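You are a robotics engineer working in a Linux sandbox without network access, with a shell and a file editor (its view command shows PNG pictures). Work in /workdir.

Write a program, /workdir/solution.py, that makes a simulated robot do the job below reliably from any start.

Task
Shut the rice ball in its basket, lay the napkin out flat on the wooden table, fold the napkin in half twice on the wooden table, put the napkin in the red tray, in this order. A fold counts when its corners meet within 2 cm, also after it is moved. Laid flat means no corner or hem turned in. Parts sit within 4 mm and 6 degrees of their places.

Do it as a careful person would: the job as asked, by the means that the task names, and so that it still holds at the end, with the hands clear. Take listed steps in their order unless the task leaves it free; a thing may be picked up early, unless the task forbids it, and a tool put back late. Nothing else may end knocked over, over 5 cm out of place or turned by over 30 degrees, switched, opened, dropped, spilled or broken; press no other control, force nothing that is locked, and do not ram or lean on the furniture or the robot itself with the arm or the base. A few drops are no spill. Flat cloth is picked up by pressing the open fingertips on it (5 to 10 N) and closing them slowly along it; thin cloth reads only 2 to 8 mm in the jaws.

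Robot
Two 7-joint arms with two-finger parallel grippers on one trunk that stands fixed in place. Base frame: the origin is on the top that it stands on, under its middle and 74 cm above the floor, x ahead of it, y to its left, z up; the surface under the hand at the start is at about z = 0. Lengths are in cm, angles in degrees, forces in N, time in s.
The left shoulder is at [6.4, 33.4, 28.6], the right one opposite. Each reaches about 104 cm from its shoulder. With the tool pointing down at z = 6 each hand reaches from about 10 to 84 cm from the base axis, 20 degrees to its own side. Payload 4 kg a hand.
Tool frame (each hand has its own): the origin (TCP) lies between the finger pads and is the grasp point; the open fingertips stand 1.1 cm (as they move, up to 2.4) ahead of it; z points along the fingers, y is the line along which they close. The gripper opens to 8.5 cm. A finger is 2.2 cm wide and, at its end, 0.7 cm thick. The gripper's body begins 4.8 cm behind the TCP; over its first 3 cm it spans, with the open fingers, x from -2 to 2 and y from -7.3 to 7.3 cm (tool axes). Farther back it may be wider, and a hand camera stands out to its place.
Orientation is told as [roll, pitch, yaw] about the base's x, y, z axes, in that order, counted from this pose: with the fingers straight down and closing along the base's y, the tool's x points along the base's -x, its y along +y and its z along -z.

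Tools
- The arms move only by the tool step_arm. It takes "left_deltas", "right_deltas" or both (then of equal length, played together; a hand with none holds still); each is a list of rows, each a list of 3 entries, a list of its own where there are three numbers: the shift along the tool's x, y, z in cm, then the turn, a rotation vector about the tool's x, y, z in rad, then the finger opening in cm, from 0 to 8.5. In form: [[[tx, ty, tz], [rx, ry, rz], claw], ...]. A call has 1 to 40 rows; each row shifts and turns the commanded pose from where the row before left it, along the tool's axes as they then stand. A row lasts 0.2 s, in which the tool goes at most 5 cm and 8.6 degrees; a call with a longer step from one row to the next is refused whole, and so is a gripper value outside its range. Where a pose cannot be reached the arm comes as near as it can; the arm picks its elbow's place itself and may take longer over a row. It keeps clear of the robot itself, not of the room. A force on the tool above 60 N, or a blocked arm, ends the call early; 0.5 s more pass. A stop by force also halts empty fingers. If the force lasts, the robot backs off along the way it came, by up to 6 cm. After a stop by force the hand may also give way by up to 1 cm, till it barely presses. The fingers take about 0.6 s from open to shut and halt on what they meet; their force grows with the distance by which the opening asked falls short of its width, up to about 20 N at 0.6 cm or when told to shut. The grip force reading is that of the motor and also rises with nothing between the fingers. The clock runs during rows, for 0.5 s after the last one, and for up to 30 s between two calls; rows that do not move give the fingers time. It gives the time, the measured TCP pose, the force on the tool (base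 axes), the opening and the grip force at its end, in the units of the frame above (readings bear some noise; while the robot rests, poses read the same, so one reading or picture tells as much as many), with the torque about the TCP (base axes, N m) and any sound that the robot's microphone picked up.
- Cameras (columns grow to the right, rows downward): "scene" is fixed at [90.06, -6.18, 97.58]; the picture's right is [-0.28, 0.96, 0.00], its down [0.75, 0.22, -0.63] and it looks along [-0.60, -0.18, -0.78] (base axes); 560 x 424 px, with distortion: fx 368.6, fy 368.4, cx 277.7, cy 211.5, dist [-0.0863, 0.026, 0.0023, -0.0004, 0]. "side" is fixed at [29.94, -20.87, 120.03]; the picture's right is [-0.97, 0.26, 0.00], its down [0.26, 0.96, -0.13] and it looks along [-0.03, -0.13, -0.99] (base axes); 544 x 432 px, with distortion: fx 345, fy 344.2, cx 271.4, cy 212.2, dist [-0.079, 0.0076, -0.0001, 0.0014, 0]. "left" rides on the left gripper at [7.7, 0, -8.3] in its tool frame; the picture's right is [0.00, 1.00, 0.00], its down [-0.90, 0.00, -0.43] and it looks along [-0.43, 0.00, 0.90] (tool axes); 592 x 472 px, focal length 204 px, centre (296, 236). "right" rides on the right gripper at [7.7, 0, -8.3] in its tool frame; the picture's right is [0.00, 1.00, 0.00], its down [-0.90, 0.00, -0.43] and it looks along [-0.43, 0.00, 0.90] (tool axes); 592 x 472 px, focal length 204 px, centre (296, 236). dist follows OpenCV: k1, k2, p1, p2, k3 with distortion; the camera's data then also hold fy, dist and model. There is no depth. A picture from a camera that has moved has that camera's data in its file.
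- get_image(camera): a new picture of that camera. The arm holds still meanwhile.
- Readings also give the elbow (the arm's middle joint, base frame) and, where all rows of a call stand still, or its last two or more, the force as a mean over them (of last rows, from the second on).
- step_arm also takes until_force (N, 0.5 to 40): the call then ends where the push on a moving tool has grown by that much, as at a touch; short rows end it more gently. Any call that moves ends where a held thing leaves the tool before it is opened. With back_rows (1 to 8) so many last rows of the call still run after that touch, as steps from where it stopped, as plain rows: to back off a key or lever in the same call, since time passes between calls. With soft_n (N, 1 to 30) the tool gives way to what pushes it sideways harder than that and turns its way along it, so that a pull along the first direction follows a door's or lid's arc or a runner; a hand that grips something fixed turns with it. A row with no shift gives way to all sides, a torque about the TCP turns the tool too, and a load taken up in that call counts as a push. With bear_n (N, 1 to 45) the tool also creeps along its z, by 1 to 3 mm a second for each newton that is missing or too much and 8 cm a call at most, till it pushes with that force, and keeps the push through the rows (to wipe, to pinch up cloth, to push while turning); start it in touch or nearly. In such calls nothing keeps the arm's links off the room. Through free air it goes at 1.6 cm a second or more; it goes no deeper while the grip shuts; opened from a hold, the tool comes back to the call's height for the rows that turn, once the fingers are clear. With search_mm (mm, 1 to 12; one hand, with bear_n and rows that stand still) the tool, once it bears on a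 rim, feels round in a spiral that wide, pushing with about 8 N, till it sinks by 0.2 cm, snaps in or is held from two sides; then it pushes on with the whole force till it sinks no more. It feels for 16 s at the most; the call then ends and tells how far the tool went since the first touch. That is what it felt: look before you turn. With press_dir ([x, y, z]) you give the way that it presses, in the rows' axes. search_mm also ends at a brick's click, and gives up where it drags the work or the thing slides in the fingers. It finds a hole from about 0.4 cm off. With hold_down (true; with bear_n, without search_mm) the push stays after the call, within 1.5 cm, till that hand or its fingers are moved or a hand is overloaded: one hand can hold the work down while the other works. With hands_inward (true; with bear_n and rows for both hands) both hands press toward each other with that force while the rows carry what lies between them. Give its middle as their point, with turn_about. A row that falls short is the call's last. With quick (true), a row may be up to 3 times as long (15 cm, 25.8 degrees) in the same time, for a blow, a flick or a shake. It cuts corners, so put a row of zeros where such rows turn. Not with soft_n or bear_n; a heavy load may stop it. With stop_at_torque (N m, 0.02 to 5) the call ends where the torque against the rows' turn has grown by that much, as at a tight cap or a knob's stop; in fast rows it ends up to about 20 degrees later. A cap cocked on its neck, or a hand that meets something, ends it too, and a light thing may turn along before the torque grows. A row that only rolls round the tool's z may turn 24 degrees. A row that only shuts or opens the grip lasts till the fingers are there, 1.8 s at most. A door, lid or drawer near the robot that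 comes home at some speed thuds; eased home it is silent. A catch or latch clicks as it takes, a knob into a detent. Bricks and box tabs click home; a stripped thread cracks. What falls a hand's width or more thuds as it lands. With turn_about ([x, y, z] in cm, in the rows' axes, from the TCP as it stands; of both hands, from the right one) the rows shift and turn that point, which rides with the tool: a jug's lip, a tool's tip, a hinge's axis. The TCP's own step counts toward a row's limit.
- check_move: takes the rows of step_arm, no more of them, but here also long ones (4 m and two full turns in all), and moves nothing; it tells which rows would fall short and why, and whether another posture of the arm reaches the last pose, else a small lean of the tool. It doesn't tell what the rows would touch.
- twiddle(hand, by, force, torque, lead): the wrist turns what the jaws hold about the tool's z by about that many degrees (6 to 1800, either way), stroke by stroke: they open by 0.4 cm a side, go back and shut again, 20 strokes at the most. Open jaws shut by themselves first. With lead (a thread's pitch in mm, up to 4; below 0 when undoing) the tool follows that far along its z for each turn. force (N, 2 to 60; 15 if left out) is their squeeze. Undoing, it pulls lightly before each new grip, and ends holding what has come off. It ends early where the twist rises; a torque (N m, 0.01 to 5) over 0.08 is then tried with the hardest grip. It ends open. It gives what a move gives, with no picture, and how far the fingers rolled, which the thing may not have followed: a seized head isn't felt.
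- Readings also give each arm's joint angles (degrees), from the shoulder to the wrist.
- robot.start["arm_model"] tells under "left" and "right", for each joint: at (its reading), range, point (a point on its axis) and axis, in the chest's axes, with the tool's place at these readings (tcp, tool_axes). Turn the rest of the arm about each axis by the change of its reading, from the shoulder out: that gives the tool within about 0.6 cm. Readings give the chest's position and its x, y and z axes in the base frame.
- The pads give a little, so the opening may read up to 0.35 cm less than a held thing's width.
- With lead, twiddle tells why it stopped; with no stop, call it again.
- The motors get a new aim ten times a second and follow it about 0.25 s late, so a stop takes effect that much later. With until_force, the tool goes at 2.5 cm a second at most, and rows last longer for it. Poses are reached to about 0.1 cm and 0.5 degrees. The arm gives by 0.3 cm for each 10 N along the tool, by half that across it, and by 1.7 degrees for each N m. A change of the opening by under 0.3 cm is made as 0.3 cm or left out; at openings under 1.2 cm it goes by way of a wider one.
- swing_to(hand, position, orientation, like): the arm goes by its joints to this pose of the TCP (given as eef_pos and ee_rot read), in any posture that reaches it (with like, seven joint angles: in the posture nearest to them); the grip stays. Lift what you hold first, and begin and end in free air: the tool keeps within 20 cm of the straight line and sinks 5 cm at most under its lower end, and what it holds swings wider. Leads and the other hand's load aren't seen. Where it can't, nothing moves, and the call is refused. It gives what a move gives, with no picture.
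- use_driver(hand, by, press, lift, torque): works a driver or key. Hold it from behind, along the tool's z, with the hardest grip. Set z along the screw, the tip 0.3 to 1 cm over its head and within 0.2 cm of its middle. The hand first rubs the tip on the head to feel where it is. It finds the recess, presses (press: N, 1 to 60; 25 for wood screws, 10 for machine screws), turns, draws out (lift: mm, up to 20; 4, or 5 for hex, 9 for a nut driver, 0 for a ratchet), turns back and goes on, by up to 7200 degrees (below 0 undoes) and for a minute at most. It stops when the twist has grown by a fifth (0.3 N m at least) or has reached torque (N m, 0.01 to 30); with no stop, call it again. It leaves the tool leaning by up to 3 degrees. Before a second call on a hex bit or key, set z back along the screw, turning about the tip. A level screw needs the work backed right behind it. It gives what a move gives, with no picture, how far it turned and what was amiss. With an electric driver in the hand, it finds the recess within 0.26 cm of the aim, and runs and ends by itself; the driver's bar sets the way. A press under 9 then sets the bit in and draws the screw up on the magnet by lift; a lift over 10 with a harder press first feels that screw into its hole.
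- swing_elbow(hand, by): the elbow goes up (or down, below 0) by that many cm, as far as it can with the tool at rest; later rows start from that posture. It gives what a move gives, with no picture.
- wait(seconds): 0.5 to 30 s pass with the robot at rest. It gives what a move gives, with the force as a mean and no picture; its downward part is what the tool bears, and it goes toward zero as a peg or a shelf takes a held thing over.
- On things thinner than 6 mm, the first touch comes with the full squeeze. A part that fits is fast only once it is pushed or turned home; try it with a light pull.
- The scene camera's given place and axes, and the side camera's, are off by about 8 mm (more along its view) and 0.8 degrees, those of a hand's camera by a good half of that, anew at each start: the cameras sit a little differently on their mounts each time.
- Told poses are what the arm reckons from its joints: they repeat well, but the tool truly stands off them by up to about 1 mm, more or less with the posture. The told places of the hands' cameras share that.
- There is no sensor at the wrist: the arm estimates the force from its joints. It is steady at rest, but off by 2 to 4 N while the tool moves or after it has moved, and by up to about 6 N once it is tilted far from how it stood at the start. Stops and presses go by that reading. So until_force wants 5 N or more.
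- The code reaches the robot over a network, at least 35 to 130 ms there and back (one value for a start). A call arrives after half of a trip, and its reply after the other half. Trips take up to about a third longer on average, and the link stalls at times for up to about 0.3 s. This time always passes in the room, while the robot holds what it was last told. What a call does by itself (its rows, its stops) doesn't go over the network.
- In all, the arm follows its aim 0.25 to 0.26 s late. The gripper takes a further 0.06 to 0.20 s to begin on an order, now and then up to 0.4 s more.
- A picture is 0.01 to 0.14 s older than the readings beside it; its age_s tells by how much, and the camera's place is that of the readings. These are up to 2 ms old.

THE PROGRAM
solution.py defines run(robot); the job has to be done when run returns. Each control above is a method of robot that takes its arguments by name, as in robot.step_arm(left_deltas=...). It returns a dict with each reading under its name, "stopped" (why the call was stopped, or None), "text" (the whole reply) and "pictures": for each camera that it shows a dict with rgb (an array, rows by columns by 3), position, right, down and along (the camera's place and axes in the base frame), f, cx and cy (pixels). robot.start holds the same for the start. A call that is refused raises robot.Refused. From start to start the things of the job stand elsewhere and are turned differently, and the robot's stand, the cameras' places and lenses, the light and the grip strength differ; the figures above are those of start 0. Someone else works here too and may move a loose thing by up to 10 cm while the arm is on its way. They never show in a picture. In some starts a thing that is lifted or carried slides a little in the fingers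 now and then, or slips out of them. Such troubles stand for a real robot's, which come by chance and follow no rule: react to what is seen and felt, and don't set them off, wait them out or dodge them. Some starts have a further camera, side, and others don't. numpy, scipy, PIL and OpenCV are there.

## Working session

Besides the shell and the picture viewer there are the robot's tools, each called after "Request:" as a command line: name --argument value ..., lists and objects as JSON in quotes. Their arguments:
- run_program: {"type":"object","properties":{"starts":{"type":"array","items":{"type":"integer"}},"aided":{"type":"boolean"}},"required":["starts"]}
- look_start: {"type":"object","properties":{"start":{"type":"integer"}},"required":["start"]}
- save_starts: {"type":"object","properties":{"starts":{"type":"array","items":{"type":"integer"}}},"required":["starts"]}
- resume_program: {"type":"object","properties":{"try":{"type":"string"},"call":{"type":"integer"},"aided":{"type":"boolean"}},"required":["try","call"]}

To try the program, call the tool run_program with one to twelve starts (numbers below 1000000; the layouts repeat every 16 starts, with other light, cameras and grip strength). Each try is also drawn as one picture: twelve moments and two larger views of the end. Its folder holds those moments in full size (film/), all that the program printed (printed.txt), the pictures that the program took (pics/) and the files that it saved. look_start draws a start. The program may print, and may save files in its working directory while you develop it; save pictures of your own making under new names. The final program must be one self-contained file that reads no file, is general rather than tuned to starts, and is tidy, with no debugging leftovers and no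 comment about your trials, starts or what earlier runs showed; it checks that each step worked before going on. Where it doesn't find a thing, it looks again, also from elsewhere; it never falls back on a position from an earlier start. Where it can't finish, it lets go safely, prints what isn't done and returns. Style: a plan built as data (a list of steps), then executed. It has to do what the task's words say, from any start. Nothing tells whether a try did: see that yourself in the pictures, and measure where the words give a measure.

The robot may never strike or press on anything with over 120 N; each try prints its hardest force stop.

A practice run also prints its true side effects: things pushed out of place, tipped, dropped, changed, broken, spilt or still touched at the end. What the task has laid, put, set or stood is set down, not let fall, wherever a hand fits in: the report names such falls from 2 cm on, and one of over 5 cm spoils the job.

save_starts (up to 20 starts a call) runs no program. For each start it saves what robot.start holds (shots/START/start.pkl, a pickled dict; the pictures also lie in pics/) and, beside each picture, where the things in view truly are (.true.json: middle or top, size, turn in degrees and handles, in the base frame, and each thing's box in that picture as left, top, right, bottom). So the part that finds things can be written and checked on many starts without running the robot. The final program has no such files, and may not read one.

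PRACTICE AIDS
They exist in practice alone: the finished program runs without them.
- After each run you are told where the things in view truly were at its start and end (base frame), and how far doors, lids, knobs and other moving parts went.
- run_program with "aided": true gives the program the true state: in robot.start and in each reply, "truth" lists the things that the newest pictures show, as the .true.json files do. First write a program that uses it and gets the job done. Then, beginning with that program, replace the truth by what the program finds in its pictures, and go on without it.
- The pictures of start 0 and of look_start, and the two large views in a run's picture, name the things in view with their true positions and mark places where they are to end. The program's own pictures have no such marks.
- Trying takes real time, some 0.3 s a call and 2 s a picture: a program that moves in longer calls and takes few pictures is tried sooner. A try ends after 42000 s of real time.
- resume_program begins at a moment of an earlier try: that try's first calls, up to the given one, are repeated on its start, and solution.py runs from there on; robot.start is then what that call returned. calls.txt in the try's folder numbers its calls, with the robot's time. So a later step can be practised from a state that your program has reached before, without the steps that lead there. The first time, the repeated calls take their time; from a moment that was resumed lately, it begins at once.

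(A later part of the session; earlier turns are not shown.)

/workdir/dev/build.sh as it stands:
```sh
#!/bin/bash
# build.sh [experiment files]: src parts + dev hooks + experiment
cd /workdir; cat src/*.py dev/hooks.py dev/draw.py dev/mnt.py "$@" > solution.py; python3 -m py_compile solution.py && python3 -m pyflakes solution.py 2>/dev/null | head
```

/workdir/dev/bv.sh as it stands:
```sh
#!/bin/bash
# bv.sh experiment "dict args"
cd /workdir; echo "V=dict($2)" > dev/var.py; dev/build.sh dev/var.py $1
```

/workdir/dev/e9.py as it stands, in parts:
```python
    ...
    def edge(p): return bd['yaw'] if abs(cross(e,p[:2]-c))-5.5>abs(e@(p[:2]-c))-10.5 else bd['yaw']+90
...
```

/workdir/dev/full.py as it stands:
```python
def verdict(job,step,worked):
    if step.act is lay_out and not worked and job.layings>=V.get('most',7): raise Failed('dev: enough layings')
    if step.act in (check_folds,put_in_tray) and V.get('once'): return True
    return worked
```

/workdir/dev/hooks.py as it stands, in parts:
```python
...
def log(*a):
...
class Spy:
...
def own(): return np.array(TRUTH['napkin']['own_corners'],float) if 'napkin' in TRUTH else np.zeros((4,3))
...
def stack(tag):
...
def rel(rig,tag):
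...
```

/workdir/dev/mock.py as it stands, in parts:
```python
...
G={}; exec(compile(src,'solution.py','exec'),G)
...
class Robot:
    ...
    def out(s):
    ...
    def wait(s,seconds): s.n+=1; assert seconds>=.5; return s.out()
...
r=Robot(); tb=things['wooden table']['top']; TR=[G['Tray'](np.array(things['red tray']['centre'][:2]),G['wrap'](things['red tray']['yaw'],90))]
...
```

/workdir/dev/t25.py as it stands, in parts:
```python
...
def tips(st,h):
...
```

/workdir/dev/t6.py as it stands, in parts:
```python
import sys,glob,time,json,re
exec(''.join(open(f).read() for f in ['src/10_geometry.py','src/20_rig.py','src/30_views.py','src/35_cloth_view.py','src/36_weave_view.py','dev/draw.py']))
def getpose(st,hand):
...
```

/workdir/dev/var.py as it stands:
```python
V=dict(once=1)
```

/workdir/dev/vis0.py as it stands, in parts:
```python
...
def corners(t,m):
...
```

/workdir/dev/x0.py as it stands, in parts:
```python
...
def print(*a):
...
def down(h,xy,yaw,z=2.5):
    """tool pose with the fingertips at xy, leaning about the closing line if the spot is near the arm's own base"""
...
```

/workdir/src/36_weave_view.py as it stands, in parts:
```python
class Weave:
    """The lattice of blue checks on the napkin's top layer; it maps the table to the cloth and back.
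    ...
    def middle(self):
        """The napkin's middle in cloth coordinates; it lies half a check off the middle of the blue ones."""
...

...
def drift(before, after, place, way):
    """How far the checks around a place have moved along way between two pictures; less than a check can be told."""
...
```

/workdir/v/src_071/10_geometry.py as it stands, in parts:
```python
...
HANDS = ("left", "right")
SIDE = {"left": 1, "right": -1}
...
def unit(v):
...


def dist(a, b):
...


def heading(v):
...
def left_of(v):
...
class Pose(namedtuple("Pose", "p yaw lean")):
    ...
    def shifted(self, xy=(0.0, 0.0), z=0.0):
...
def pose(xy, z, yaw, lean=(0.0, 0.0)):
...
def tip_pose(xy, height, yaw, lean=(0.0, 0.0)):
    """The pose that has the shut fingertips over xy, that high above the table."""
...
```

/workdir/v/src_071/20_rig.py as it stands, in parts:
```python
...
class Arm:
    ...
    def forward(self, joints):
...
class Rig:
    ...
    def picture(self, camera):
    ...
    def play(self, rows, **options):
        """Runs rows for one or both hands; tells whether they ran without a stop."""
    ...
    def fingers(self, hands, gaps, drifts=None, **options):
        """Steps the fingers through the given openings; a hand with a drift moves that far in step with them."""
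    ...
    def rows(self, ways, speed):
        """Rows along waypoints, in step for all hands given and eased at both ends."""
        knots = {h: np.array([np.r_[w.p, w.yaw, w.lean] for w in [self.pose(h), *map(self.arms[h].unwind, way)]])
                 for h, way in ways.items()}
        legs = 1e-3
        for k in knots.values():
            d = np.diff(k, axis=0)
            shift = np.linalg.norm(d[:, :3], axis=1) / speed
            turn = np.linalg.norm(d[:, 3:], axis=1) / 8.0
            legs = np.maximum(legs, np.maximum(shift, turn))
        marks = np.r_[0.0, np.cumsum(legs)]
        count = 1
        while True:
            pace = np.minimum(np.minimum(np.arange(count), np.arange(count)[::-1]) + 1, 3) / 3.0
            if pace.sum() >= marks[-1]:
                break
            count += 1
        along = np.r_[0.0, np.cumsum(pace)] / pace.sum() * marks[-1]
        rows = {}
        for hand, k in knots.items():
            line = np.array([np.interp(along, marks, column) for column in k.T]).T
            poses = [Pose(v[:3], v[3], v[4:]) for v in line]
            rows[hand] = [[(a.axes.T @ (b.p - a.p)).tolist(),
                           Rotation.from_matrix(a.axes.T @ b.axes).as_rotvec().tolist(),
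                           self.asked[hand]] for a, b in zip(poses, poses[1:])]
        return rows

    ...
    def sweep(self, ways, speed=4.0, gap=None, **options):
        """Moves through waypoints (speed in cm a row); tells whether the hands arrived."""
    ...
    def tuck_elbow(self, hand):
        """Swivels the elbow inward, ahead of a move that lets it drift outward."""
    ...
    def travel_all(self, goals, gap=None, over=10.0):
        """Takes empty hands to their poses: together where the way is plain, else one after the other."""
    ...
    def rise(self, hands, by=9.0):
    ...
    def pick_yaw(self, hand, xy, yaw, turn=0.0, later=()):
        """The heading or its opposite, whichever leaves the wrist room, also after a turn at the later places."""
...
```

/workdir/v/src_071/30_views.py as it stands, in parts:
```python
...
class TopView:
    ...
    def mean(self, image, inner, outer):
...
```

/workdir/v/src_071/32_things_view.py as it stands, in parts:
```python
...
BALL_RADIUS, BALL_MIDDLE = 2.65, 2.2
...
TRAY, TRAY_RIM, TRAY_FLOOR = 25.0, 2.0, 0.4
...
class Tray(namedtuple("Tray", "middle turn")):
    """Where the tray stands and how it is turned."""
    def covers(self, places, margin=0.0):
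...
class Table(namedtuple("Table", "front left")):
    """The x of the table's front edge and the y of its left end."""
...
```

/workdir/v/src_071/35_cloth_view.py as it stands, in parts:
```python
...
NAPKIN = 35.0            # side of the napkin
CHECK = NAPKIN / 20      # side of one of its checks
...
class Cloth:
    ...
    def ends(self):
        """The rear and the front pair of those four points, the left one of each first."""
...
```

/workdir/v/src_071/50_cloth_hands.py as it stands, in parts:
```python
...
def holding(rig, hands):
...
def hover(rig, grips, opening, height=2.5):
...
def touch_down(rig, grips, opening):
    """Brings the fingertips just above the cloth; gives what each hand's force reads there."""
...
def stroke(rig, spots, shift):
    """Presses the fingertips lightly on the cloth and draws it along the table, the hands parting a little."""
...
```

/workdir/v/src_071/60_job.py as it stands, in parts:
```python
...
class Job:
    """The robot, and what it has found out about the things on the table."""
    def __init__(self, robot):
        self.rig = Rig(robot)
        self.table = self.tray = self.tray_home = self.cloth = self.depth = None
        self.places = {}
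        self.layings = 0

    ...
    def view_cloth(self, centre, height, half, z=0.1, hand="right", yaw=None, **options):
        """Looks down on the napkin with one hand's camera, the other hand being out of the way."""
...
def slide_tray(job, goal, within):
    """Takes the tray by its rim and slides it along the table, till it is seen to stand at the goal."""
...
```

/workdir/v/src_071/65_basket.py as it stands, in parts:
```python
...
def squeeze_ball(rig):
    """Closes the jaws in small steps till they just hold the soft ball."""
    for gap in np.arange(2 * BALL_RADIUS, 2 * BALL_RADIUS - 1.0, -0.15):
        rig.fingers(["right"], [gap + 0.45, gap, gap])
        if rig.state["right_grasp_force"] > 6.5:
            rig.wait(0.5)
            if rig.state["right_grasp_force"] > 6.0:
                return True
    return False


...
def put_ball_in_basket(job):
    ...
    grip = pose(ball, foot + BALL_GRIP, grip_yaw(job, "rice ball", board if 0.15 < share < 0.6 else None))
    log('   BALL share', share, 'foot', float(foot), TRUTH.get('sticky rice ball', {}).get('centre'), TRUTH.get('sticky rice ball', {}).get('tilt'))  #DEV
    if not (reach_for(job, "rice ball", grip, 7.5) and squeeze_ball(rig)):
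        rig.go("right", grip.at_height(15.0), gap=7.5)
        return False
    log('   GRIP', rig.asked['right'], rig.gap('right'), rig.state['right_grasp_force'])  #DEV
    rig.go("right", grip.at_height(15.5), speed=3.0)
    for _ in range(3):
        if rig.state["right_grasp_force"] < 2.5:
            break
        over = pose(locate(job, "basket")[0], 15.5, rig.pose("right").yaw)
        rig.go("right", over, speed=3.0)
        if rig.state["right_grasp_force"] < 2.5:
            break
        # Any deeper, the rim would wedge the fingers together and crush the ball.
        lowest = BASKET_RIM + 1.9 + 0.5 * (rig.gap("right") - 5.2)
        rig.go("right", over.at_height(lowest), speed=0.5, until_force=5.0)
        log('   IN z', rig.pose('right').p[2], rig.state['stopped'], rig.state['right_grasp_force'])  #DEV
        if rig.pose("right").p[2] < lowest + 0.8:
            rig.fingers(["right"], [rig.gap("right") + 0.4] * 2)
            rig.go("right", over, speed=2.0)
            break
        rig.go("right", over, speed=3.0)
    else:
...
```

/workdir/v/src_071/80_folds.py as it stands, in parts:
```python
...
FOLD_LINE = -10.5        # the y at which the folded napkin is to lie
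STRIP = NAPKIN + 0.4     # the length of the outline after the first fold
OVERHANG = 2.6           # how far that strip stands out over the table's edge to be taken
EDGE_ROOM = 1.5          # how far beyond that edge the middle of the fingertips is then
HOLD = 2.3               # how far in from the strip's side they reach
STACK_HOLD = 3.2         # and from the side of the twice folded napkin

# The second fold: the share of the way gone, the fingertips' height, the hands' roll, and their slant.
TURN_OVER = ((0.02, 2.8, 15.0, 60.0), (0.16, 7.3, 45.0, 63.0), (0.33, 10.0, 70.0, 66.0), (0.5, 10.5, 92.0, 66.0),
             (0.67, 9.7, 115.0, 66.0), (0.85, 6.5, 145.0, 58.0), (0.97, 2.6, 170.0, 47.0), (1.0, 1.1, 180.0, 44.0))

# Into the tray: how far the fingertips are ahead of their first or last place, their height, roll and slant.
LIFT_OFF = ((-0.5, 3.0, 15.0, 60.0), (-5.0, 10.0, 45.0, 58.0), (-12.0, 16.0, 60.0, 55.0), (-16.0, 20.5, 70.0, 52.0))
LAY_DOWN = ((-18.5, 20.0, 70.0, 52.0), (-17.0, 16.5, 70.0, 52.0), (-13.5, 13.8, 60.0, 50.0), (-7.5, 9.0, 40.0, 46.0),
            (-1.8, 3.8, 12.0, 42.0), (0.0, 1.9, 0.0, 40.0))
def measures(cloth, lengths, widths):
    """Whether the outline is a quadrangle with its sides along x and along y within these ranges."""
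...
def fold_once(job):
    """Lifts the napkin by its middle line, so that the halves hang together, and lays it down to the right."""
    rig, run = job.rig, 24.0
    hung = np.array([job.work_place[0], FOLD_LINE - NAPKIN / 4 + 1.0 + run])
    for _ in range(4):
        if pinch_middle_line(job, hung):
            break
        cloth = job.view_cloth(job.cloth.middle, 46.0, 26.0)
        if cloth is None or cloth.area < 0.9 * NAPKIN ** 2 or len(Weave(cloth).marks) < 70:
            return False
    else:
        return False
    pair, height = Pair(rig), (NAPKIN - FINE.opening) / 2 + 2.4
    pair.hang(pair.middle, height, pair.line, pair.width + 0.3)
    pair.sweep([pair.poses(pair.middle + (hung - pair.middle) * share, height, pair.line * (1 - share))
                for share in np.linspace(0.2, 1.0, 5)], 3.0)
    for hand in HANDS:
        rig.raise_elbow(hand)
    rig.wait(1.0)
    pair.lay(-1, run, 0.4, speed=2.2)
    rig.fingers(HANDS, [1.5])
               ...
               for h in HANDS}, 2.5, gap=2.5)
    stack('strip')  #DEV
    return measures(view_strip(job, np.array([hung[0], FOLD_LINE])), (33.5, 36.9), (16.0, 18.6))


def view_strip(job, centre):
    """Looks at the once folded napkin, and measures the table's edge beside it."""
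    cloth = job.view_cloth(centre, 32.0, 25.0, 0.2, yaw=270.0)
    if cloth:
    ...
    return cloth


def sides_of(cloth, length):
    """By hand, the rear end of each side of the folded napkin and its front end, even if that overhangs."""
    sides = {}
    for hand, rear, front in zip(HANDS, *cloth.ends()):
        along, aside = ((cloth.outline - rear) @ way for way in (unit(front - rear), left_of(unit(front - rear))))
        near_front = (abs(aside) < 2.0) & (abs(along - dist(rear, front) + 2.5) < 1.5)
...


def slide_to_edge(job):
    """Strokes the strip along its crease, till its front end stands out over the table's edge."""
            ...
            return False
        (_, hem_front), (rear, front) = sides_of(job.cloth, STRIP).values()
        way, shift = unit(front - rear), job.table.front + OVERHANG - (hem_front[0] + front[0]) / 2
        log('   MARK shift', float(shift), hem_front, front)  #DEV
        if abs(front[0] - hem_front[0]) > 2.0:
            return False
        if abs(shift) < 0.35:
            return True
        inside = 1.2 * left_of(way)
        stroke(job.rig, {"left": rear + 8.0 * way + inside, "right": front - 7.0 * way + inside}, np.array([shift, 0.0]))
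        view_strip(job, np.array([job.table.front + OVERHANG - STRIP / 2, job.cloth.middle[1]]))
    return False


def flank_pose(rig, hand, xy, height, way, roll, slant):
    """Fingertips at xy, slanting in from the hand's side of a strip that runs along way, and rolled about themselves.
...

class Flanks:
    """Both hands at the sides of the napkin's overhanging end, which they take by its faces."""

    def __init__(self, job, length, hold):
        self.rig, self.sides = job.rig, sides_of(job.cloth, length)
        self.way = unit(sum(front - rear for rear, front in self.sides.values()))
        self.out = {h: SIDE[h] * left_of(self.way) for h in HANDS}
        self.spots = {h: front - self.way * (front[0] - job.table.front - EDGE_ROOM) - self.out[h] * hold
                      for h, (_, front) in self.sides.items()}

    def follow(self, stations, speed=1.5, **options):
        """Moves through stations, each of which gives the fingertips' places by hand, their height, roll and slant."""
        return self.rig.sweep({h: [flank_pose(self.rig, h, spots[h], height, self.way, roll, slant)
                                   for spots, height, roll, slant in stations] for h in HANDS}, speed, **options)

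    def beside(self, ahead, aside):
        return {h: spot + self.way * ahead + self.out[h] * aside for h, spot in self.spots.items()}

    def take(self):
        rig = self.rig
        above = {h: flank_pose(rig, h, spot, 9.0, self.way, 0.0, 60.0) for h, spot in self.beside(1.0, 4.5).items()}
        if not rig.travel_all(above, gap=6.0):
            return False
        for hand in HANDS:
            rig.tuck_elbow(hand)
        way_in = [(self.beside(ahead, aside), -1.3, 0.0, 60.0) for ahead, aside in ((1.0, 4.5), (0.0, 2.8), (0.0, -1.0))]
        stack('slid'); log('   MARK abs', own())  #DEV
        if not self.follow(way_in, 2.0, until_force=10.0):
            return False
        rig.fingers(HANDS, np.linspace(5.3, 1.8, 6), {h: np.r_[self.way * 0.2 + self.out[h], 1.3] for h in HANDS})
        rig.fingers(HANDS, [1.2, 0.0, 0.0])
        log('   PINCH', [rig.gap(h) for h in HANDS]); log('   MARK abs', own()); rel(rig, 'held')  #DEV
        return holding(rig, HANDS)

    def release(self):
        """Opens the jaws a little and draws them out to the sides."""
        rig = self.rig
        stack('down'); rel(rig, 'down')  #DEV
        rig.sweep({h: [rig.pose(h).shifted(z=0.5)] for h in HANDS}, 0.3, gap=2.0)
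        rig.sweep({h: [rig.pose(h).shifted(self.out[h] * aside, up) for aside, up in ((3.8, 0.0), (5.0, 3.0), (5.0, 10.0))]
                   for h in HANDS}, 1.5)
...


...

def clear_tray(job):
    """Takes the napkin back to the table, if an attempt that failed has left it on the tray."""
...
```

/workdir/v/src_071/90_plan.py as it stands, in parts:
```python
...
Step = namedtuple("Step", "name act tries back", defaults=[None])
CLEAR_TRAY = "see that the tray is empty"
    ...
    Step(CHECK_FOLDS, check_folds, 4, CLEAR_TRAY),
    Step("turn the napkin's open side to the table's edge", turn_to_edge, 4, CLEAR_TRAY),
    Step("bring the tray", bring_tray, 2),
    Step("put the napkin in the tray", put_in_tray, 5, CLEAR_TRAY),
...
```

View /workdir/v/a.png

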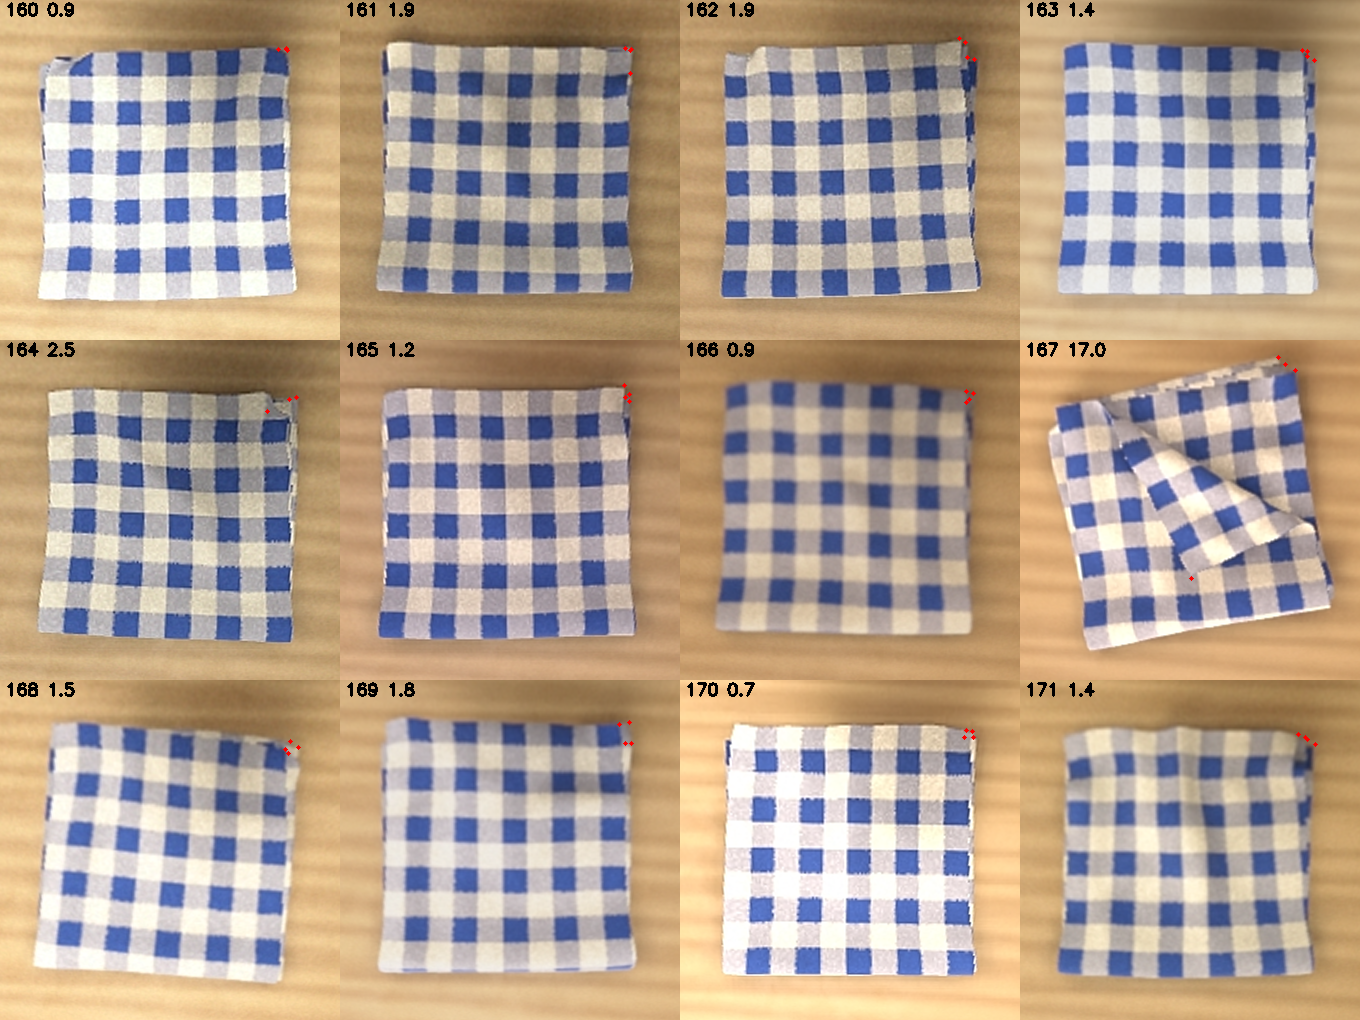

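```bash
cd /workdir && python3 - <<'EOF'
import re
def sub(f,a,b):
    s=open(f).read(); assert s.count(a)==1,(f,a,s.count(a)); open(f,'w').write(s.replace(a,b))
f='src/65_basket.py'
sub(f,'''    """Closes the jaws in small steps till they just hold the soft ball."""
    for gap in np.arange(2 * BALL_RADIUS, 2 * BALL_RADIUS - 1.0, -0.15):
        rig.fingers(["right"], [gap + 0.45, gap, gap])
        if rig.state["right_grasp_force"] > 6.5:
            rig.wait(0.5)
            if rig.state["right_grasp_force"] > 6.0:
                return True
''','''    """Closes the jaws in the smallest steps that they make, till they just hold the soft ball."""
    for gap in 2 * BALL_RADIUS + np.arange(0.57, -0.8, -0.31):
        rig.fingers(["right"], [gap, gap])
        rig.wait(0.5)
        log('   SQ', float(gap), rig.gap('right'), rig.state['right_grasp_force'])  #DEV
        if rig.state["right_grasp_force"] > 4.0:
            return True
''')
s=open(f).read().replace('["right_grasp_force"] < 2.5','["right_grasp_force"] < 2.0').replace('BASKET_RIM + 1.9 +','BASKET_RIM + 2.0 +'); open(f,'w').write(s)
sub('src/60_job.py','self.cloth = self.depth = None','self.cloth = self.lengths = None')
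f='src/80_folds.py'
sub(f,'''STRIP = NAPKIN + 0.4     # the length of the outline after the first fold
OVERHANG = 2.6           # how far that strip stands out over the table's edge to be taken
EDGE_ROOM = 1.5          # how far beyond that edge the middle of the fingertips is then
HOLD = 2.3               # how far in from the strip's side they reach
''','''OVERHANG = 2.6           # how far it stands out over the table's edge to be taken
EDGE_ROOM = 1.5          # how far beyond that edge the middle of the fingertips is then
HOLD = 2.3               # how far in they reach from the side of the once folded napkin, the strip
''')
sub(f,'''    return measures(view_strip(job, np.array([hung[0], FOLD_LINE])), (33.5, 36.9), (16.0, 18.6))
''','''    if not measures(view_folded(job, np.array([hung[0], FOLD_LINE])), (33.5, 36.9), (16.0, 18.6)):
        return False
    rear, front = job.cloth.ends()
    job.lengths = np.linalg.norm(front - rear, axis=1)
    return True
''')
sub(f,'Looks at the once folded napkin, and','Looks at the folded napkin, and')
sub(f,'''def sides_of(cloth, length):
    """By hand, the rear end of each side of the folded napkin and its front end, even if that overhangs."""
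    sides = {}
    for hand, rear, front in zip(HANDS, *cloth.ends()):
''','''def sides_of(job):
    """By hand, the rear end of each side of the folded napkin and its front end, even if that overhangs."""
    cloth, sides = job.cloth, {}
    for hand, length, rear, front in zip(HANDS, job.lengths, *cloth.ends()):
''')
sub(f,'''sides_of(job.cloth, STRIP).values()
        way, shift = unit(front - rear), job.table.front + OVERHANG - (hem_front[0] + front[0]) / 2
''','''sides_of(job).values()
        way, shift = unit(front - rear), job.table.front + OVERHANG - hem_front[0]
''')
sub(f,'''        if abs(front[0] - hem_front[0]) > 2.0:
            return False
        if abs(shift) < 0.35:
            return True
        inside = 1.2 * left_of(way)
        stroke(job.rig, {"left": rear + 8.0 * way + inside, "right": front - 7.0 * way + inside}, np.array([shift, 0.0]))
        view_strip(job, np.array([job.table.front + OVERHANG - STRIP / 2, job.cloth.middle[1]]))
''','''        if not -1.5 < front[0] - hem_front[0] < 3.0:
            return False
        if abs(shift) < 0.4:
            return True
        inside, slack = 1.2 * left_of(way), 0.3 * np.sign(shift)
        stroke(job.rig, {"left": rear + 8.0 * way + inside, "right": front - 7.5 * way + inside}, np.array([shift + slack, 0.0]))
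        view_folded(job, np.array([job.table.front + OVERHANG - NAPKIN / 2, job.cloth.middle[1]]))
''')
s=open(f).read()
a=s.index('class Flanks:'); b=s.index('def clear_tray')
s=s[:a]+'''class Flanks:
    """Both hands at the sides of the napkin's overhanging end, which they take by its faces."""

    def __init__(self, job, hold):
        self.rig, self.sides, self.attitude = job.rig, sides_of(job), None
        self.way = unit(sum(front - rear for rear, front in self.sides.values()))
        self.out = {h: SIDE[h] * left_of(self.way) for h in HANDS}
        self.spots = {h: front - self.way * (front[0] - job.table.front - EDGE_ROOM) - self.out[h] * hold
                      for h, (_, front) in self.sides.items()}

    def follow(self, stations, speed=1.5, **options):
        """Moves through stations, each of which gives the fingertips' places by hand, their height, roll and slant."""
        self.attitude = stations[-1][2:]
        return self.rig.sweep({h: [flank_pose(self.rig, h, spots[h], height, self.way, roll, slant)
                                   for spots, height, roll, slant in stations] for h in HANDS}, speed, **options)

    def beside(self, spots, ahead, aside):
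        return {h: spot + self.way * ahead + self.out[h] * aside for h, spot in spots.items()}

    def take(self):
        """Closes the jaws on both corners; if that fails, it leaves the hands clear of the cloth."""
        rig = self.rig
        way_in = [(self.beside(self.spots, ahead, aside), -1.3, 0.0, 60.0) for ahead, aside in ((1.0, 4.5), (0.0, 2.8), (0.0, -1.0))]
        if not rig.travel_all({h: flank_pose(rig, h, way_in[0][0][h], 9.0, self.way, 0.0, 60.0) for h in HANDS}, gap=6.0):
            return False
        for hand in HANDS:
            rig.tuck_elbow(hand)
        stack('slid'); log('   MARK abs', own())  #DEV
        if self.follow(way_in, 2.0, until_force=10.0):
            rig.fingers(HANDS, np.linspace(5.3, 1.8, 6), {h: np.r_[self.way * 0.2 + self.out[h], 1.3] for h in HANDS})
            rig.fingers(HANDS, [1.2, 0.0, 0.0])
            log('   PINCH', [rig.gap(h) for h in HANDS]); log('   MARK abs', own()); rel(rig, 'held')  #DEV
            if holding(rig, HANDS):
                return True
        self.release()
        return False

    def release(self):
        """Opens the jaws a little and draws them out to the sides."""
        rig = self.rig
        stack('down'); rel(rig, 'down')  #DEV
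        spots, height = {h: rig.pose(h).tips[:2] for h in HANDS}, max(rig.pose(h).tips[2] for h in HANDS) + 0.5
        way_out = [(self.beside(spots, 0.0, aside), height + up, *self.attitude)
                   for aside, up in ((0.0, 0.0), (3.8, 0.0), (5.0, 3.0), (5.0, 10.0))]
        self.follow(way_out[:1], 0.3, gap=max(2.0, *rig.asked.values()))
        self.follow(way_out[1:])
        stack('free'); log('   MARK abs', own())  #DEV


def fold_again(job):
    """Takes both overhanging corners of the strip by their faces and turns them over onto the rear corners.

    The lower half may be dragged along on the way, so each hand looks at it before it comes down.
    """
    flanks, before = Flanks(job, HOLD), job.cloth.view.picture
    if not flanks.take():
        view_folded(job, job.cloth.middle)
        return False
    way, rears = flanks.way, {h: rear for h, (rear, _) in flanks.sides.items()}
    goals = {h: rear + front - flanks.spots[h] - 2 * flanks.out[h] * HOLD for h, (rear, front) in flanks.sides.items()}
    goals = {h: goals[h] - (goals[h] - rears[h]) @ flanks.out[h] * flanks.out[h] - HOLD * flanks.out[h] for h in HANDS}

    def turn_over(path):
        flanks.follow([({h: spot + (goals[h] - spot) * share for h, spot in flanks.spots.items()}, *rest) for share, *rest in path])

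    turn_over(TURN_UP)
    for hand, place in flanks.beside(rears, 7.5, -3.0).items():
        goals[hand] += way * drift(before, job.rig.picture(hand), place, way)
    turn_over(TURN_DOWN)
    flanks.release()
    job.places["napkin"] = np.mean(list(goals.values()), axis=0) + way * NAPKIN / 4
    return True


def is_square(cloth):
    """Whether the top layer shows five by five blue checks in one lattice, as a quarter of the napkin does."""
    marks = Weave(cloth).marks if cloth else []
    log('   SQUARE', len(marks))  #DEV
    return len(marks) >= 23 and np.allclose(np.ptp(marks, axis=0), 8 * CHECK)


def check_folds(job):
    """Whether the napkin lies on the table as a neat square of a quarter of its size."""
    for shift in (0.0, 2.0):
        cloth = job.view_cloth(job.places["napkin"] + (shift, 0.0), 30.0, 22.0, 0.3)
        if measures(cloth, (15.8, 18.8), (15.8, 18.8)) and is_square(cloth):
            return True
    return False


def shove(job, side, facing, overhang):
    """Presses the wide open fingertips on the folded napkin, and draws one side to the table's edge, to face forward."""
    rig, turn = job.rig, -heading(facing)
    spot, goal = side - 6.5 * facing, np.array([job.table.front + overhang - 6.5, FOLD_LINE])
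    grip = tip_pose(spot, 0.4, rig.pick_yaw("right", spot, -turn, turn, [goal]))
    hover(rig, {"right": grip}, 8.2)
    force = 4.0 + touch_down(rig, {"right": grip}, 8.2)["right"]
    rig.fingers(["right"], [8.2] * 6, bear_n=force)
    at = rig.pose("right")
    rig.play(rig.rows({"right": [at.shifted(goal - spot)._replace(yaw=at.yaw + turn)]}, 1.0), bear_n=force)
    rig.rise(["right"], 6.0)
    job.places["napkin"] = goal - (NAPKIN / 4 - 6.5, 0.0)
    stack('shoved')  #DEV


def turn_square(job):
    """Turns the folded napkin's open side to the front."""
    rear, front = job.cloth.ends()
    job.lengths = [(dist(*rear) + dist(*front)) / 2] * 2
    shove(job, (rear[0] + front[0]) / 2, left_of(unit(front[0] - rear[0])), -1.5)
    return check_folds(job)


def square_to_edge(job):
    """Slides the folded napkin till its open side stands out over the table's edge."""
    for _ in range(5):
        if not measures(view_folded(job, job.places["napkin"]), (13.0, 19.0), (15.5, 19.0)):
            return False
        (_, left), (_, right) = sides_of(job).values()
        side, facing = (left + right) / 2, left_of(unit(right - left))
        log('   MARK side', side - (job.table.front + OVERHANG, FOLD_LINE), heading(facing))  #DEV
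        if abs(side[0] - job.table.front - OVERHANG) < 0.4 and abs(side[1] - FOLD_LINE) < 2.0 and abs(heading(facing)) < 3.0:
            return True
        shove(job, side, facing, OVERHANG)
    return False


def bring_tray(job):
    """Slides the tray behind the napkin, which lies at the table's edge."""
    return slide_tray(job, Tray(np.array([job.table.front - 29.0, 0.0]), 0.0), 1.2)


def take_square(job):
    """Takes the folded napkin by its open side, so that its corners are held together; gives the hands, or None."""
    for _ in range(3):
        if not square_to_edge(job):
            break
        flanks = Flanks(job, STACK_HOLD)
        if flanks.take():
            return flanks
    return None


def put_in_tray(job):
    flanks = take_square(job)
    if flanks is None:
        return False
    here = np.mean(list(flanks.spots.values()), axis=0)
    there = job.tray.middle + flanks.way * (NAPKIN / 4 - 1.0)

    def stations(origin, path):
        return [({h: spot - here + origin + flanks.way * ahead for h, spot in flanks.spots.items()}, *rest) for ahead, *rest in path]

    flanks.follow(stations(here, LIFT_OFF) + stations(there, LAY_DOWN[:1]), 2.0)
    job.rig.wait(1.0)
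    stack('hung'); log('   MARK held', [job.rig.gap(h) for h in HANDS])  #DEV
    flanks.follow(stations(there, LAY_DOWN[1:]), 1.5)
    flanks.release()
    stack('tray')  #DEV
    return lies_in_tray(job)


def lies_in_tray(job):
    for shift, yaw in ((0.0, None), (3.0, 180.0), (-3.0, 270.0)):
        cloth = job.view_cloth(job.tray.middle + (shift, 0.0), 30.0, 22.0, TRAY_FLOOR + 0.3, yaw=yaw, beside_tray=False)
        if is_square(cloth) and job.tray.covers(Weave(cloth).places, -1.0).all():
            return True
    return False


'''+s[b:]
s=s.replace('''    goals = {h: rear + front - flanks.spots[h] - 2 * flanks.out[h] * HOLD for h, (rear, front) in flanks.sides.items()}
    goals = {h: goals[h] - (goals[h] - rears[h]) @ flanks.out[h] * flanks.out[h] - HOLD * flanks.out[h] for h in HANDS}
''','''    goals = {h: rear + way * ((front - flanks.spots[h]) @ way - 0.15) - flanks.out[h] * (HOLD - 0.35 * (h == "left"))
             for h, (rear, front) in flanks.sides.items()}
''')
s=s.replace('''    for hand, place in flanks.beside(rears, 7.5, -3.0).items():
        goals[hand] += way * drift(before, job.rig.picture(hand), place, way)
''','''    for hand, place in flanks.beside(rears, 7.5, -3.0).items():
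        goals[hand] += way * drift(before, job.rig.picture(hand), place, way)
    log('   GOAL', *[np.r_[(goals[h] - rears[h]) @ way, (flanks.sides[h][1] - flanks.spots[h]) @ way + EDGE_ROOM] for h in HANDS])  #DEV
''')
s=s.replace('''TURN_OVER = ((0.02, 2.8, 15.0, 60.0), (0.16, 7.3, 45.0, 63.0), (0.33, 10.0, 70.0, 66.0), (0.5, 10.5, 92.0, 66.0),
             (0.67, 9.7, 115.0, 66.0), (0.85, 6.5, 145.0, 58.0), (0.97, 2.6, 170.0, 47.0), (1.0, 1.1, 180.0, 44.0))
''','''TURN_UP = ((0.02, 2.8, 15.0, 60.0), (0.16, 7.3, 45.0, 63.0), (0.33, 10.0, 70.0, 66.0), (0.5, 10.5, 92.0, 66.0),
           (0.67, 9.7, 115.0, 66.0))
TURN_DOWN = ((0.85, 6.5, 145.0, 58.0), (0.97, 2.6, 170.0, 47.0), (1.0, 1.1, 180.0, 44.0))
''').replace('def view_strip','def view_folded')
open(f,'w').write(s)
sub('src/90_plan.py','''    Step("turn the napkin's open side to the table's edge", turn_to_edge, 4, CLEAR_TRAY),
''','''    Step("turn the napkin's open side to the front", turn_square, 4, CLEAR_TRAY),
    Step("slide that side over the table's edge", square_to_edge, 4, CLEAR_TRAY),
''')
EOF
grep -n "view_strip\|STRIP\|turn_to_edge" src/* dev/from.py dev/mock.py dev/full.py; cat dev/mock.py
```

```text
dev/from.py:4:    if V['first'] in ('slide_to_edge','fold_again'): view_strip(job,C())
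"""Kinematic stand-in that only exercises code paths: mock.py start"""
import pickle,sys,json,os,copy,numpy as np,cv2
from scipy.spatial.transform import Rotation as R
n=int(sys.argv[1]); src=open('/workdir/solution.py').read()
st=pickle.load(open('/workdir/shots/%d/start.pkl'%n,'rb'))
things={t['name']:t for f in ('scene','left','right') for t in json.load(open('/workdir/shots/%d/pics/000_%s.true.json'%(n,f)))['things']}
os.makedirs('/tmp/mock',exist_ok=True); os.chdir('/tmp/mock'); os.system('rm -f /tmp/mock/*')
G={}; exec(compile(src,'solution.py','exec'),G)
D=np.diag([-1.,1,-1])
class Robot:
    class Refused(Exception): pass
    def __init__(s):
        s.s={k:v for k,v in st.items() if k!='pictures'}; s.start=dict(st,truth=list(things.values())); s.c=np.array(things['napkin']['centre'][:2]) if not os.environ.get("FLAT") else np.array([35.,-2.]); s.a=0.; s.n=0
        s.arms={h:G['Arm'](st,h) for h in ('left','right')}
    def out(s):
        s.s['time_s']+=0.5; nap=things['napkin']; c,si=np.cos(s.a),np.sin(s.a)
        nap['own_corners']=[[*(s.c+17.5*np.array([c*a-si*b,si*a+c*b])).round(1).tolist(),0.1] for a,b in ((1,1),(-1,1),(-1,-1),(1,-1))]; nap['centre']=[*s.c,0]; nap['lies_open']=1.0 if s.s['time_s']>150 else 0.5
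        return dict(copy.deepcopy(s.s),stopped=None,text='',truth=list(things.values()),pictures={})
    def put(s,h,p,M):
        s.s[h+'_eef_pos']=list(map(float,p)); s.s[h+'_ee_rot']=R.from_matrix(M@D).as_euler('xyz',degrees=True).tolist()
        a=s.arms[h]; b=a.bearing(p-M[:,2]*31); yaw=np.degrees(np.arctan2(-M[1,0],-M[0,0])); j=(yaw-b)%360-180
        if abs(j)>172: print('WRIST STOP',h,np.round(p),round(yaw),'call',s.n)
        if np.linalg.norm(p-M[:,2]*31-a.shoulder)<24.5: print('TOO NEAR',h,np.round(p),'call',s.n)
        s.s[h+'_joint angles']=[0]*6+[j*a.axes[0,2]]; s.s[h+'_elbow']=[*(a.base+0.3*((p-M[:,2]*31)[:2]-a.base)),60]
    def get(s,h): return np.array(s.s[h+'_eef_pos']),R.from_euler('xyz',s.s[h+'_ee_rot'],degrees=True).as_matrix()@D
    def step_arm(s,left_deltas=None,right_deltas=None,**o):
        s.n+=1; json.dumps([left_deltas,right_deltas,o])
        if left_deltas and right_deltas: assert len(left_deltas)==len(right_deltas)
        for h,rows in (('left',left_deltas),('right',right_deltas)):
            if not rows: continue
            assert 1<=len(rows)<=40; p,M=s.get(h)
            for t,r,g in rows:
                assert np.linalg.norm(t)<=5 and np.linalg.norm(r)<=np.radians(8.6) and 0<=g<=8.5,(t,r,g)
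                p=p+M@t; M=M@R.from_rotvec(r).as_matrix(); s.put(h,p,M)
                if h=='right' and g==0 and p[2]>40: s.c=np.array([things['wooden table']['top'][0]+19,-4])
            s.s[h+'_finger_gap']=max(g,0.2)
        if 'bear_n' in o: assert 1<=o['bear_n']<=45
        s.s['time_s']+=0.2*len(left_deltas or right_deltas); return s.out()
    def swing_to(s,hand,position,orientation,like=None):
        s.n+=1; print('swing',hand,'call',s.n); s.put(hand,np.array(position),R.from_euler('xyz',orientation,degrees=True).as_matrix()@D); s.s['time_s']+=6; return s.out()
    def swing_elbow(s,hand,by): s.n+=1; return s.out()
    def wait(s,seconds): s.n+=1; assert seconds>=.5; return s.out()
    def get_image(s,camera):
        s.n+=1; pic=dict(st['pictures'][camera])
        if camera in ('left','right'):
            p,M=s.get(camera); A=np.array([[0,1,0],[-.9026,0,-.4305],[-.4305,0,.9026]])@M.T; c=p+M@[7.7,0,-8.3]
            v,u=np.mgrid[0:472,0:592]; d=np.stack([(u-296)/204,(v-236)/204,np.ones(u.shape)],-1)@A; P=c+d*(-c[2]/np.minimum(d[...,2:],-1e-3))
            q=(P[...,:2]-s.c+17.5)/1.75; ins=(abs(P[...,:2]-s.c)<getattr(s,"half",(17.5,17.5))).all(-1); k=(q//1%2).sum(-1).astype(int)
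            im=np.where(ins[...,None],np.array([[235,232,225],[185,185,200],[70,95,175]])[k],[215,175,125]).astype(np.uint8)
            pic.update(rgb=cv2.GaussianBlur(im,(0,0),.7),position=c,right=A[0],down=A[1],along=A[2])
        return dict(s.out(),pictures={camera:pic})
r=Robot(); tb=things['wooden table']['top']; TR=[G['Tray'](np.array(things['red tray']['centre'][:2]),G['wrap'](things['red tray']['yaw'],90))]
P=lambda k:np.array(things[k]['centre'][:2])
G['find_table']=lambda p:G['Table'](tb[0]+39,tb[1]+69.5); G['mount_error']=lambda *a:np.zeros(3)
G['find_tray']=lambda p,t,c,h:TR[0]
G['find_basket']=lambda *a:P('rice basket')
G['find_ball']=lambda p,t,c,h,foot=.5:P('sticky rice ball' if foot==.5 else 'rice basket')
G['find_lid']=lambda p,t,c,h,foot=.5:P('woven lid' if foot==.5 else 'rice basket')
_step=r.step_arm; HELD=[0]
def step(left_deltas=None,right_deltas=None,**o):
    g0=r.s['left_finger_gap']; out=_step(left_deltas,right_deltas,**o); p=r.s['right_eef_pos']; q=r.s['left_eef_pos']
    if right_deltas:
        g=right_deltas[-1][2]; r.s['right_grasp_force']=9 if g<5.1 else 0
        if g==0 and np.hypot(*(p[:2]-P('woven lid')))<1: HELD[0]=1
        if g>0: HELD[0]=0
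        if HELD[0]: r.s['right_finger_gap']=2.16
        if 'until_force' in o and np.hypot(*(p[:2]-P('rice basket')))<1: p[2]=11.2 if HELD[0] else 9.6; return dict(r.out(),stopped='touch')
    if left_deltas and abs(q[2]-3.4)<.01 and not right_deltas and left_deltas[-1][2]==0:
        y=G['Rig'](type('S',(),dict(start=dict(st,**r.s)))).pose('left').yaw-180; TR[0]=G['Tray'](np.array(q[:2])+G['toward'](y+90)*12.3,G['wrap'](y,90))
    return r.out()
r.step_arm=step
G['run'](r); print('done',r.s['time_s'],r.n)
```

```bash
cd /workdir && sed -i 's/view_strip/view_folded/; s/in (.slide_to_edge.,.fold_again.): view_folded(job,C())/in ("slide_to_edge","fold_again"): view_folded(job,C()); job.lengths=np.linalg.norm(np.subtract(*job.cloth.ends()),axis=1)/' dev/from.py && cat dev/from.py && dev/bv.sh dev/full.py "" && sed '$d' dev/mock.py > dev/mock2.py && cat >> dev/mock2.py <<'EOF'
globals().update({k:v for k,v in G.items() if k not in ('R','D','P')})
rb=Spy(r); job=Job(rb); job.table=Table(tb[0]+39.85,tb[1]+69.5); job.tray=TR[0]; G['front_edge']=lambda p,t,b:t.front
r.half=(17.5,8.75); r.c=np.array([job.table.front-20.5,-10.5]); view_folded(job,r.c); job.lengths=np.linalg.norm(np.subtract(*job.cloth.ends()),axis=1)
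print('slide',slide_to_edge(job))
r.c=np.array([job.table.front+2.6-17.5,-10.5]); view_folded(job,r.c); print('slide',slide_to_edge(job)); print('fold',fold_again(job))
r.half=(8.75,8.75); r.c=job.places['napkin']; print('check',check_folds(job)); 
_sh=G['shove']
def sh(job,*a): _sh(job,*a); r.c=job.places['napkin']
G['shove']=sh
print('turn',turn_square(job)); print('edge',square_to_edge(job)); print('bring',bring_tray(job))
_l=G['lies_in_tray']
def l(job): r.c=job.tray.middle; return _l(job)
G['lies_in_tray']=l
print('tray',put_in_tray(job)); job.layings=1; print('clear',clear_tray(job))
EOF
python3 dev/mock2.py 0 | grep -v swing; grep -E "GOAL|SQUARE" /tmp/mock/log.txt; python3 dev/mock2.py 11 | grep -v swing | tr '\n' ' '
```

```text
def run(robot):
    job=resumed(robot); job.layings=1; names=[s.name for s in PLAN]; index=[s.act.__name__ for s in PLAN].index(V['first'])
    if V.get('park'): make_room(job)
    if V['first'] in ("slide_to_edge","fold_again"): view_folded(job,C()); job.lengths=np.linalg.norm(np.subtract(*job.cloth.ends()),axis=1)
    elif V['first'] in ('lay_out','fold_once'): find_napkin(job)
    for _ in range(V.get('steps',8)):
        step=PLAN[index]; worked=step.act(job); log('STEP',step.act.__name__,worked,'call',job.rig.robot.n); log('   MARK STEP',step.act.__name__,worked)
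        if step.act.__name__==V.get('last','put_in_tray') or not(worked or V.get('redo')): break
        index=index+1 if worked else names.index(step.back or step.name)
slide False
slide False
WRIST STOP left [59.  4. 10.] -5 call 9
WRIST STOP left [59.  4. 10.] -5 call 10
WRIST STOP left [59.  4. 10.] -5 call 11
WRIST STOP left [59.  4. 10.] -5 call 13
WRIST STOP left [59.  4.  8.] -5 call 13
WRIST STOP left [59.  4.  7.] -5 call 13
WRIST STOP left [59.  4.  5.] -5 call 13
WRIST STOP left [59.  4.  3.] -5 call 13
WRIST STOP left [59.  4.  1.] -5 call 13
WRIST STOP left [59.  3. -0.] -5 call 13
WRIST STOP left [58.  2. -0.] -5 call 13
WRIST STOP left [58. -0. -0.] -5 call 13
WRIST STOP left [58. -1. -0.] -5 call 13
WRIST STOP left [58. -2. -0.] -5 call 13
WRIST STOP left [58. -2.  0.] -5 call 14
WRIST STOP left [58. -2.  0.] -5 call 14
WRIST STOP left [58. -1.  1.] -5 call 14
WRIST STOP left [58. -1.  1.] -5 call 14
WRIST STOP left [58. -1.  1.] -5 call 14
WRIST STOP left [59. -1.  1.] -5 call 14
WRIST STOP left [59. -1.  1.] -5 call 15
WRIST STOP left [59. -1.  1.] -5 call 15
WRIST STOP left [59. -1.  1.] -5 call 15
WRIST STOP left [59. -1.  1.] -4 call 16
WRIST STOP left [58. -1.  1.] -1 call 16
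WRIST STOP left [58. -1.  4.] -16 call 17
WRIST STOP left [57. -1.  4.] -13 call 17
WRIST STOP left [56. -1.  5.] -16 call 17
fold True
check False
turn False
edge False
bring True
tray False
clear True
   GOAL [-0.4,1.1] [0.8,2.3]
slide False slide False WRIST STOP left [54.  2. -0.] -13 call 13 WRIST STOP left [53.  1. -0.] -13 call 13 WRIST STOP left [53. -1. -0.] -13 call 13 WRIST STOP left [53. -2. -0.] -13 call 13 WRIST STOP left [53. -3. -0.] -13 call 13 WRIST STOP left [53. -3.  0.] -13 call 14 WRIST STOP left [53. -3.  0.] -13 call 14 WRIST STOP left [53. -3.  1.] -13 call 14 WRIST STOP left [53. -2.  1.] -13 call 14 WRIST STOP left [53. -2.  1.] -13 call 14 WRIST STOP left [53. -2.  1.] -13 call 14 WRIST STOP left [53. -2.  1.] -13 call 15 WRIST STOP left [53. -2.  1.] -13 call 15 WRIST STOP left [53. -2.  1.] -13 call 15 WRIST STOP left [53. -2.  2.] -14 call 16 WRIST STOP left [53. -2.  3.] -17 call 16 Traceback (most recent call last):
  File "/workdir/dev/mock2.py", line 76, in <module>
    r.c=np.array([job.table.front+2.6-17.5,-10.5]); view_folded(job,r.c); print('slide',slide_to_edge(job)); print('fold',fold_again(job))
                                                                                                                          ~~~~~~~~~~^^^^^
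  File "solution.py", line 1760, in fold_again
    turn_over(TURN_UP)
    ~~~~~~~~~^^^^^^^^^
  File "solution.py", line 1758, in turn_over
    flanks.follow([({h: spot + (goals[h] - spot) * share for h, spot in flanks.spots.items()}, *rest) for share, *rest in path])
    ~~~~~~~~~~~~~^^^^^^^^^^^^^^^^^^^^^^^^^^^^^^^^^^^^^^^^^^^^^^^^^^^^^^^^^^^^^^^^^^^^^^^^^^^^^^^^^^^^^^^^^^^^^^^^^^^^^^^^^^^^^^^
  File "solution.py", line 1708, in follow
    return self.rig.sweep({h: [flank_pose(self.rig, h, spots[h], height, self.way, roll, slant)
           ~~~~~~~~~~~~~~^^^^^^^^^^^^^^^^^^^^^^^^^^^^^^^^^^^^^^^^^^^^^^^^^^^^^^^^^^^^^^^^^^^^^^
                               for spots, height, roll, slant in stations] for h in HANDS}, speed, **options)
                               ^^^^^^^^^^^^^^^^^^^^^^^^^^^^^^^^^^^^^^^^^^^^^^^^^^^^^^^^^^^^^^^^^^^^^^^^^^^^^^
  File "solution.py", line 256, in sweep
    self.play(self.rows(ways, speed), **options)
    ~~~~~~~~~^^^^^^^^^^^^^^^^^^^^^^^^^^^^^^^^^^^
  File "solution.py", line 206, in play
    self.state = self.robot.step_arm(**part, **options)
                 ~~~~~~~~~~~~~~~~~~~^^^^^^^^^^^^^^^^^^^
  File "solution.py", line 1966, in call
    try: o=f(**kw)
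           ~^^^^^^
  File "/workdir/dev/mock2.py", line 61, in step
    g0=r.s['left_finger_gap']; out=_step(left_deltas,right_deltas,**o); p=r.s['right_eef_pos']; q=r.s['left_eef_pos']
                                   ~~~~~^^^^^^^^^^^^^^^^^^^^^^^^^^^^^^
  File "/workdir/dev/mock2.py", line 33, in step_arm
    assert np.linalg.norm(t)<=5 and np.linalg.norm(r)<=np.radians(8.6) and 0<=g<=8.5,(t,r,g)
           ^^^^^^^^^^^^^^^^^^^^^^^^^^^^^^^^^^^^^^^^^^^^^^^^^^^^^^^^^^^^^^^^^^^^^^^^^
AssertionError: ([-0.041531040826864395, -0.8211605425216989, -0.10698359307429846], [-0.027223051869210646, -0.011716879762555553, 0.14928215676044987], 0.0)
```

```bash
cd /workdir && python3 - <<'EOF'
def sub(f,a,b):
    s=open(f).read(); assert s.count(a)==1,(f,a,s.count(a)); open(f,'w').write(s.replace(a,b))
sub('src/20_rig.py','''            turn = np.linalg.norm(d[:, 3:], axis=1) / 8.0
''','''            coupling = np.sqrt(1.0 + np.radians(np.linalg.norm(k[:, 4:], axis=1).max()) / 2)
            turn = np.linalg.norm(d[:, 3:], axis=1) * coupling / 8.3
''')
EOF
dev/bv.sh dev/full.py ""; python3 dev/mock2.py 0 | grep -v "swing\|WRIST"; grep -E "GOAL|SQUARE|SIDES|MARK sh" /tmp/mock/log.txt
```

```text
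slide False
slide False
fold True
check False
turn False
edge False
bring True
tray False
clear True
   SIDES [34.1,34.2] [17.3,17.5] fill 0.765
   SIDES [32.4,31.6] [10.3,17.3] fill 0.932
   GOAL [-0.4,1.1] [0.8,2.3]
   SIDES [17.1,17.0] [12.5,13.9] fill 1.044
   SIDES [17.1,17.0] [12.5,13.9] fill 1.043
   SIDES [17.9,17.0] [11.4,17.1] fill 0.951
   SIDES [17.9,17.1] [11.5,17.1] fill 0.956
   SIDES [18.1,17.1] [11.4,17.0] fill 0.953
   SIDES [13.9,17.1] [17.5,17.0] fill 0.998
   SIDES [14.5,14.5] [17.3,17.2] fill 1.042
   SIDES [14.5,14.5] [17.3,17.2] fill 1.041
   SIDES [14.5,14.5] [17.3,17.2] fill 1.042
   SIDES [14.5,14.5] [17.3,17.2] fill 1.042
```

```bash
cd /workdir && sed -i 's/job.tray=TR\[0\]; /TR[0]=job.tray=Tray(job.tray_place,0.); /' dev/mock2.py && for n in 0 11; do python3 dev/mock2.py $n | grep -v "swing\|WRIST" | tr '\n' ' '; grep -E "GOAL|SQUARE" /tmp/mock/log.txt | tr '\n' ' '; echo; done; python3 dev/mock.py 0 | tail -3 | cut -c1-200
```

```text
slide False slide False fold True check True turn True edge True bring True tray True clear False    GOAL [0.6,2.1] [0.7,2.2]    SQUARE 25    SQUARE 25    SQUARE 25 
slide False slide False fold True check True turn True edge True bring True tray True clear False    GOAL [0.6,2.1] [0.7,2.2]    SQUARE 25    SQUARE 25    SQUARE 25 
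swing left call 220
Not done (dev: enough layings): lay the napkin out flat; fold the napkin in half; slide the napkin's end over the table's edge; fold the napkin in half again; check both folds; turn the napkin's open 
done 667.0 320
```

```bash
cd /workdir && dev/bv.sh dev/full.py "most=14" && cp -r src v/src_072
```

```text
(no output)
```

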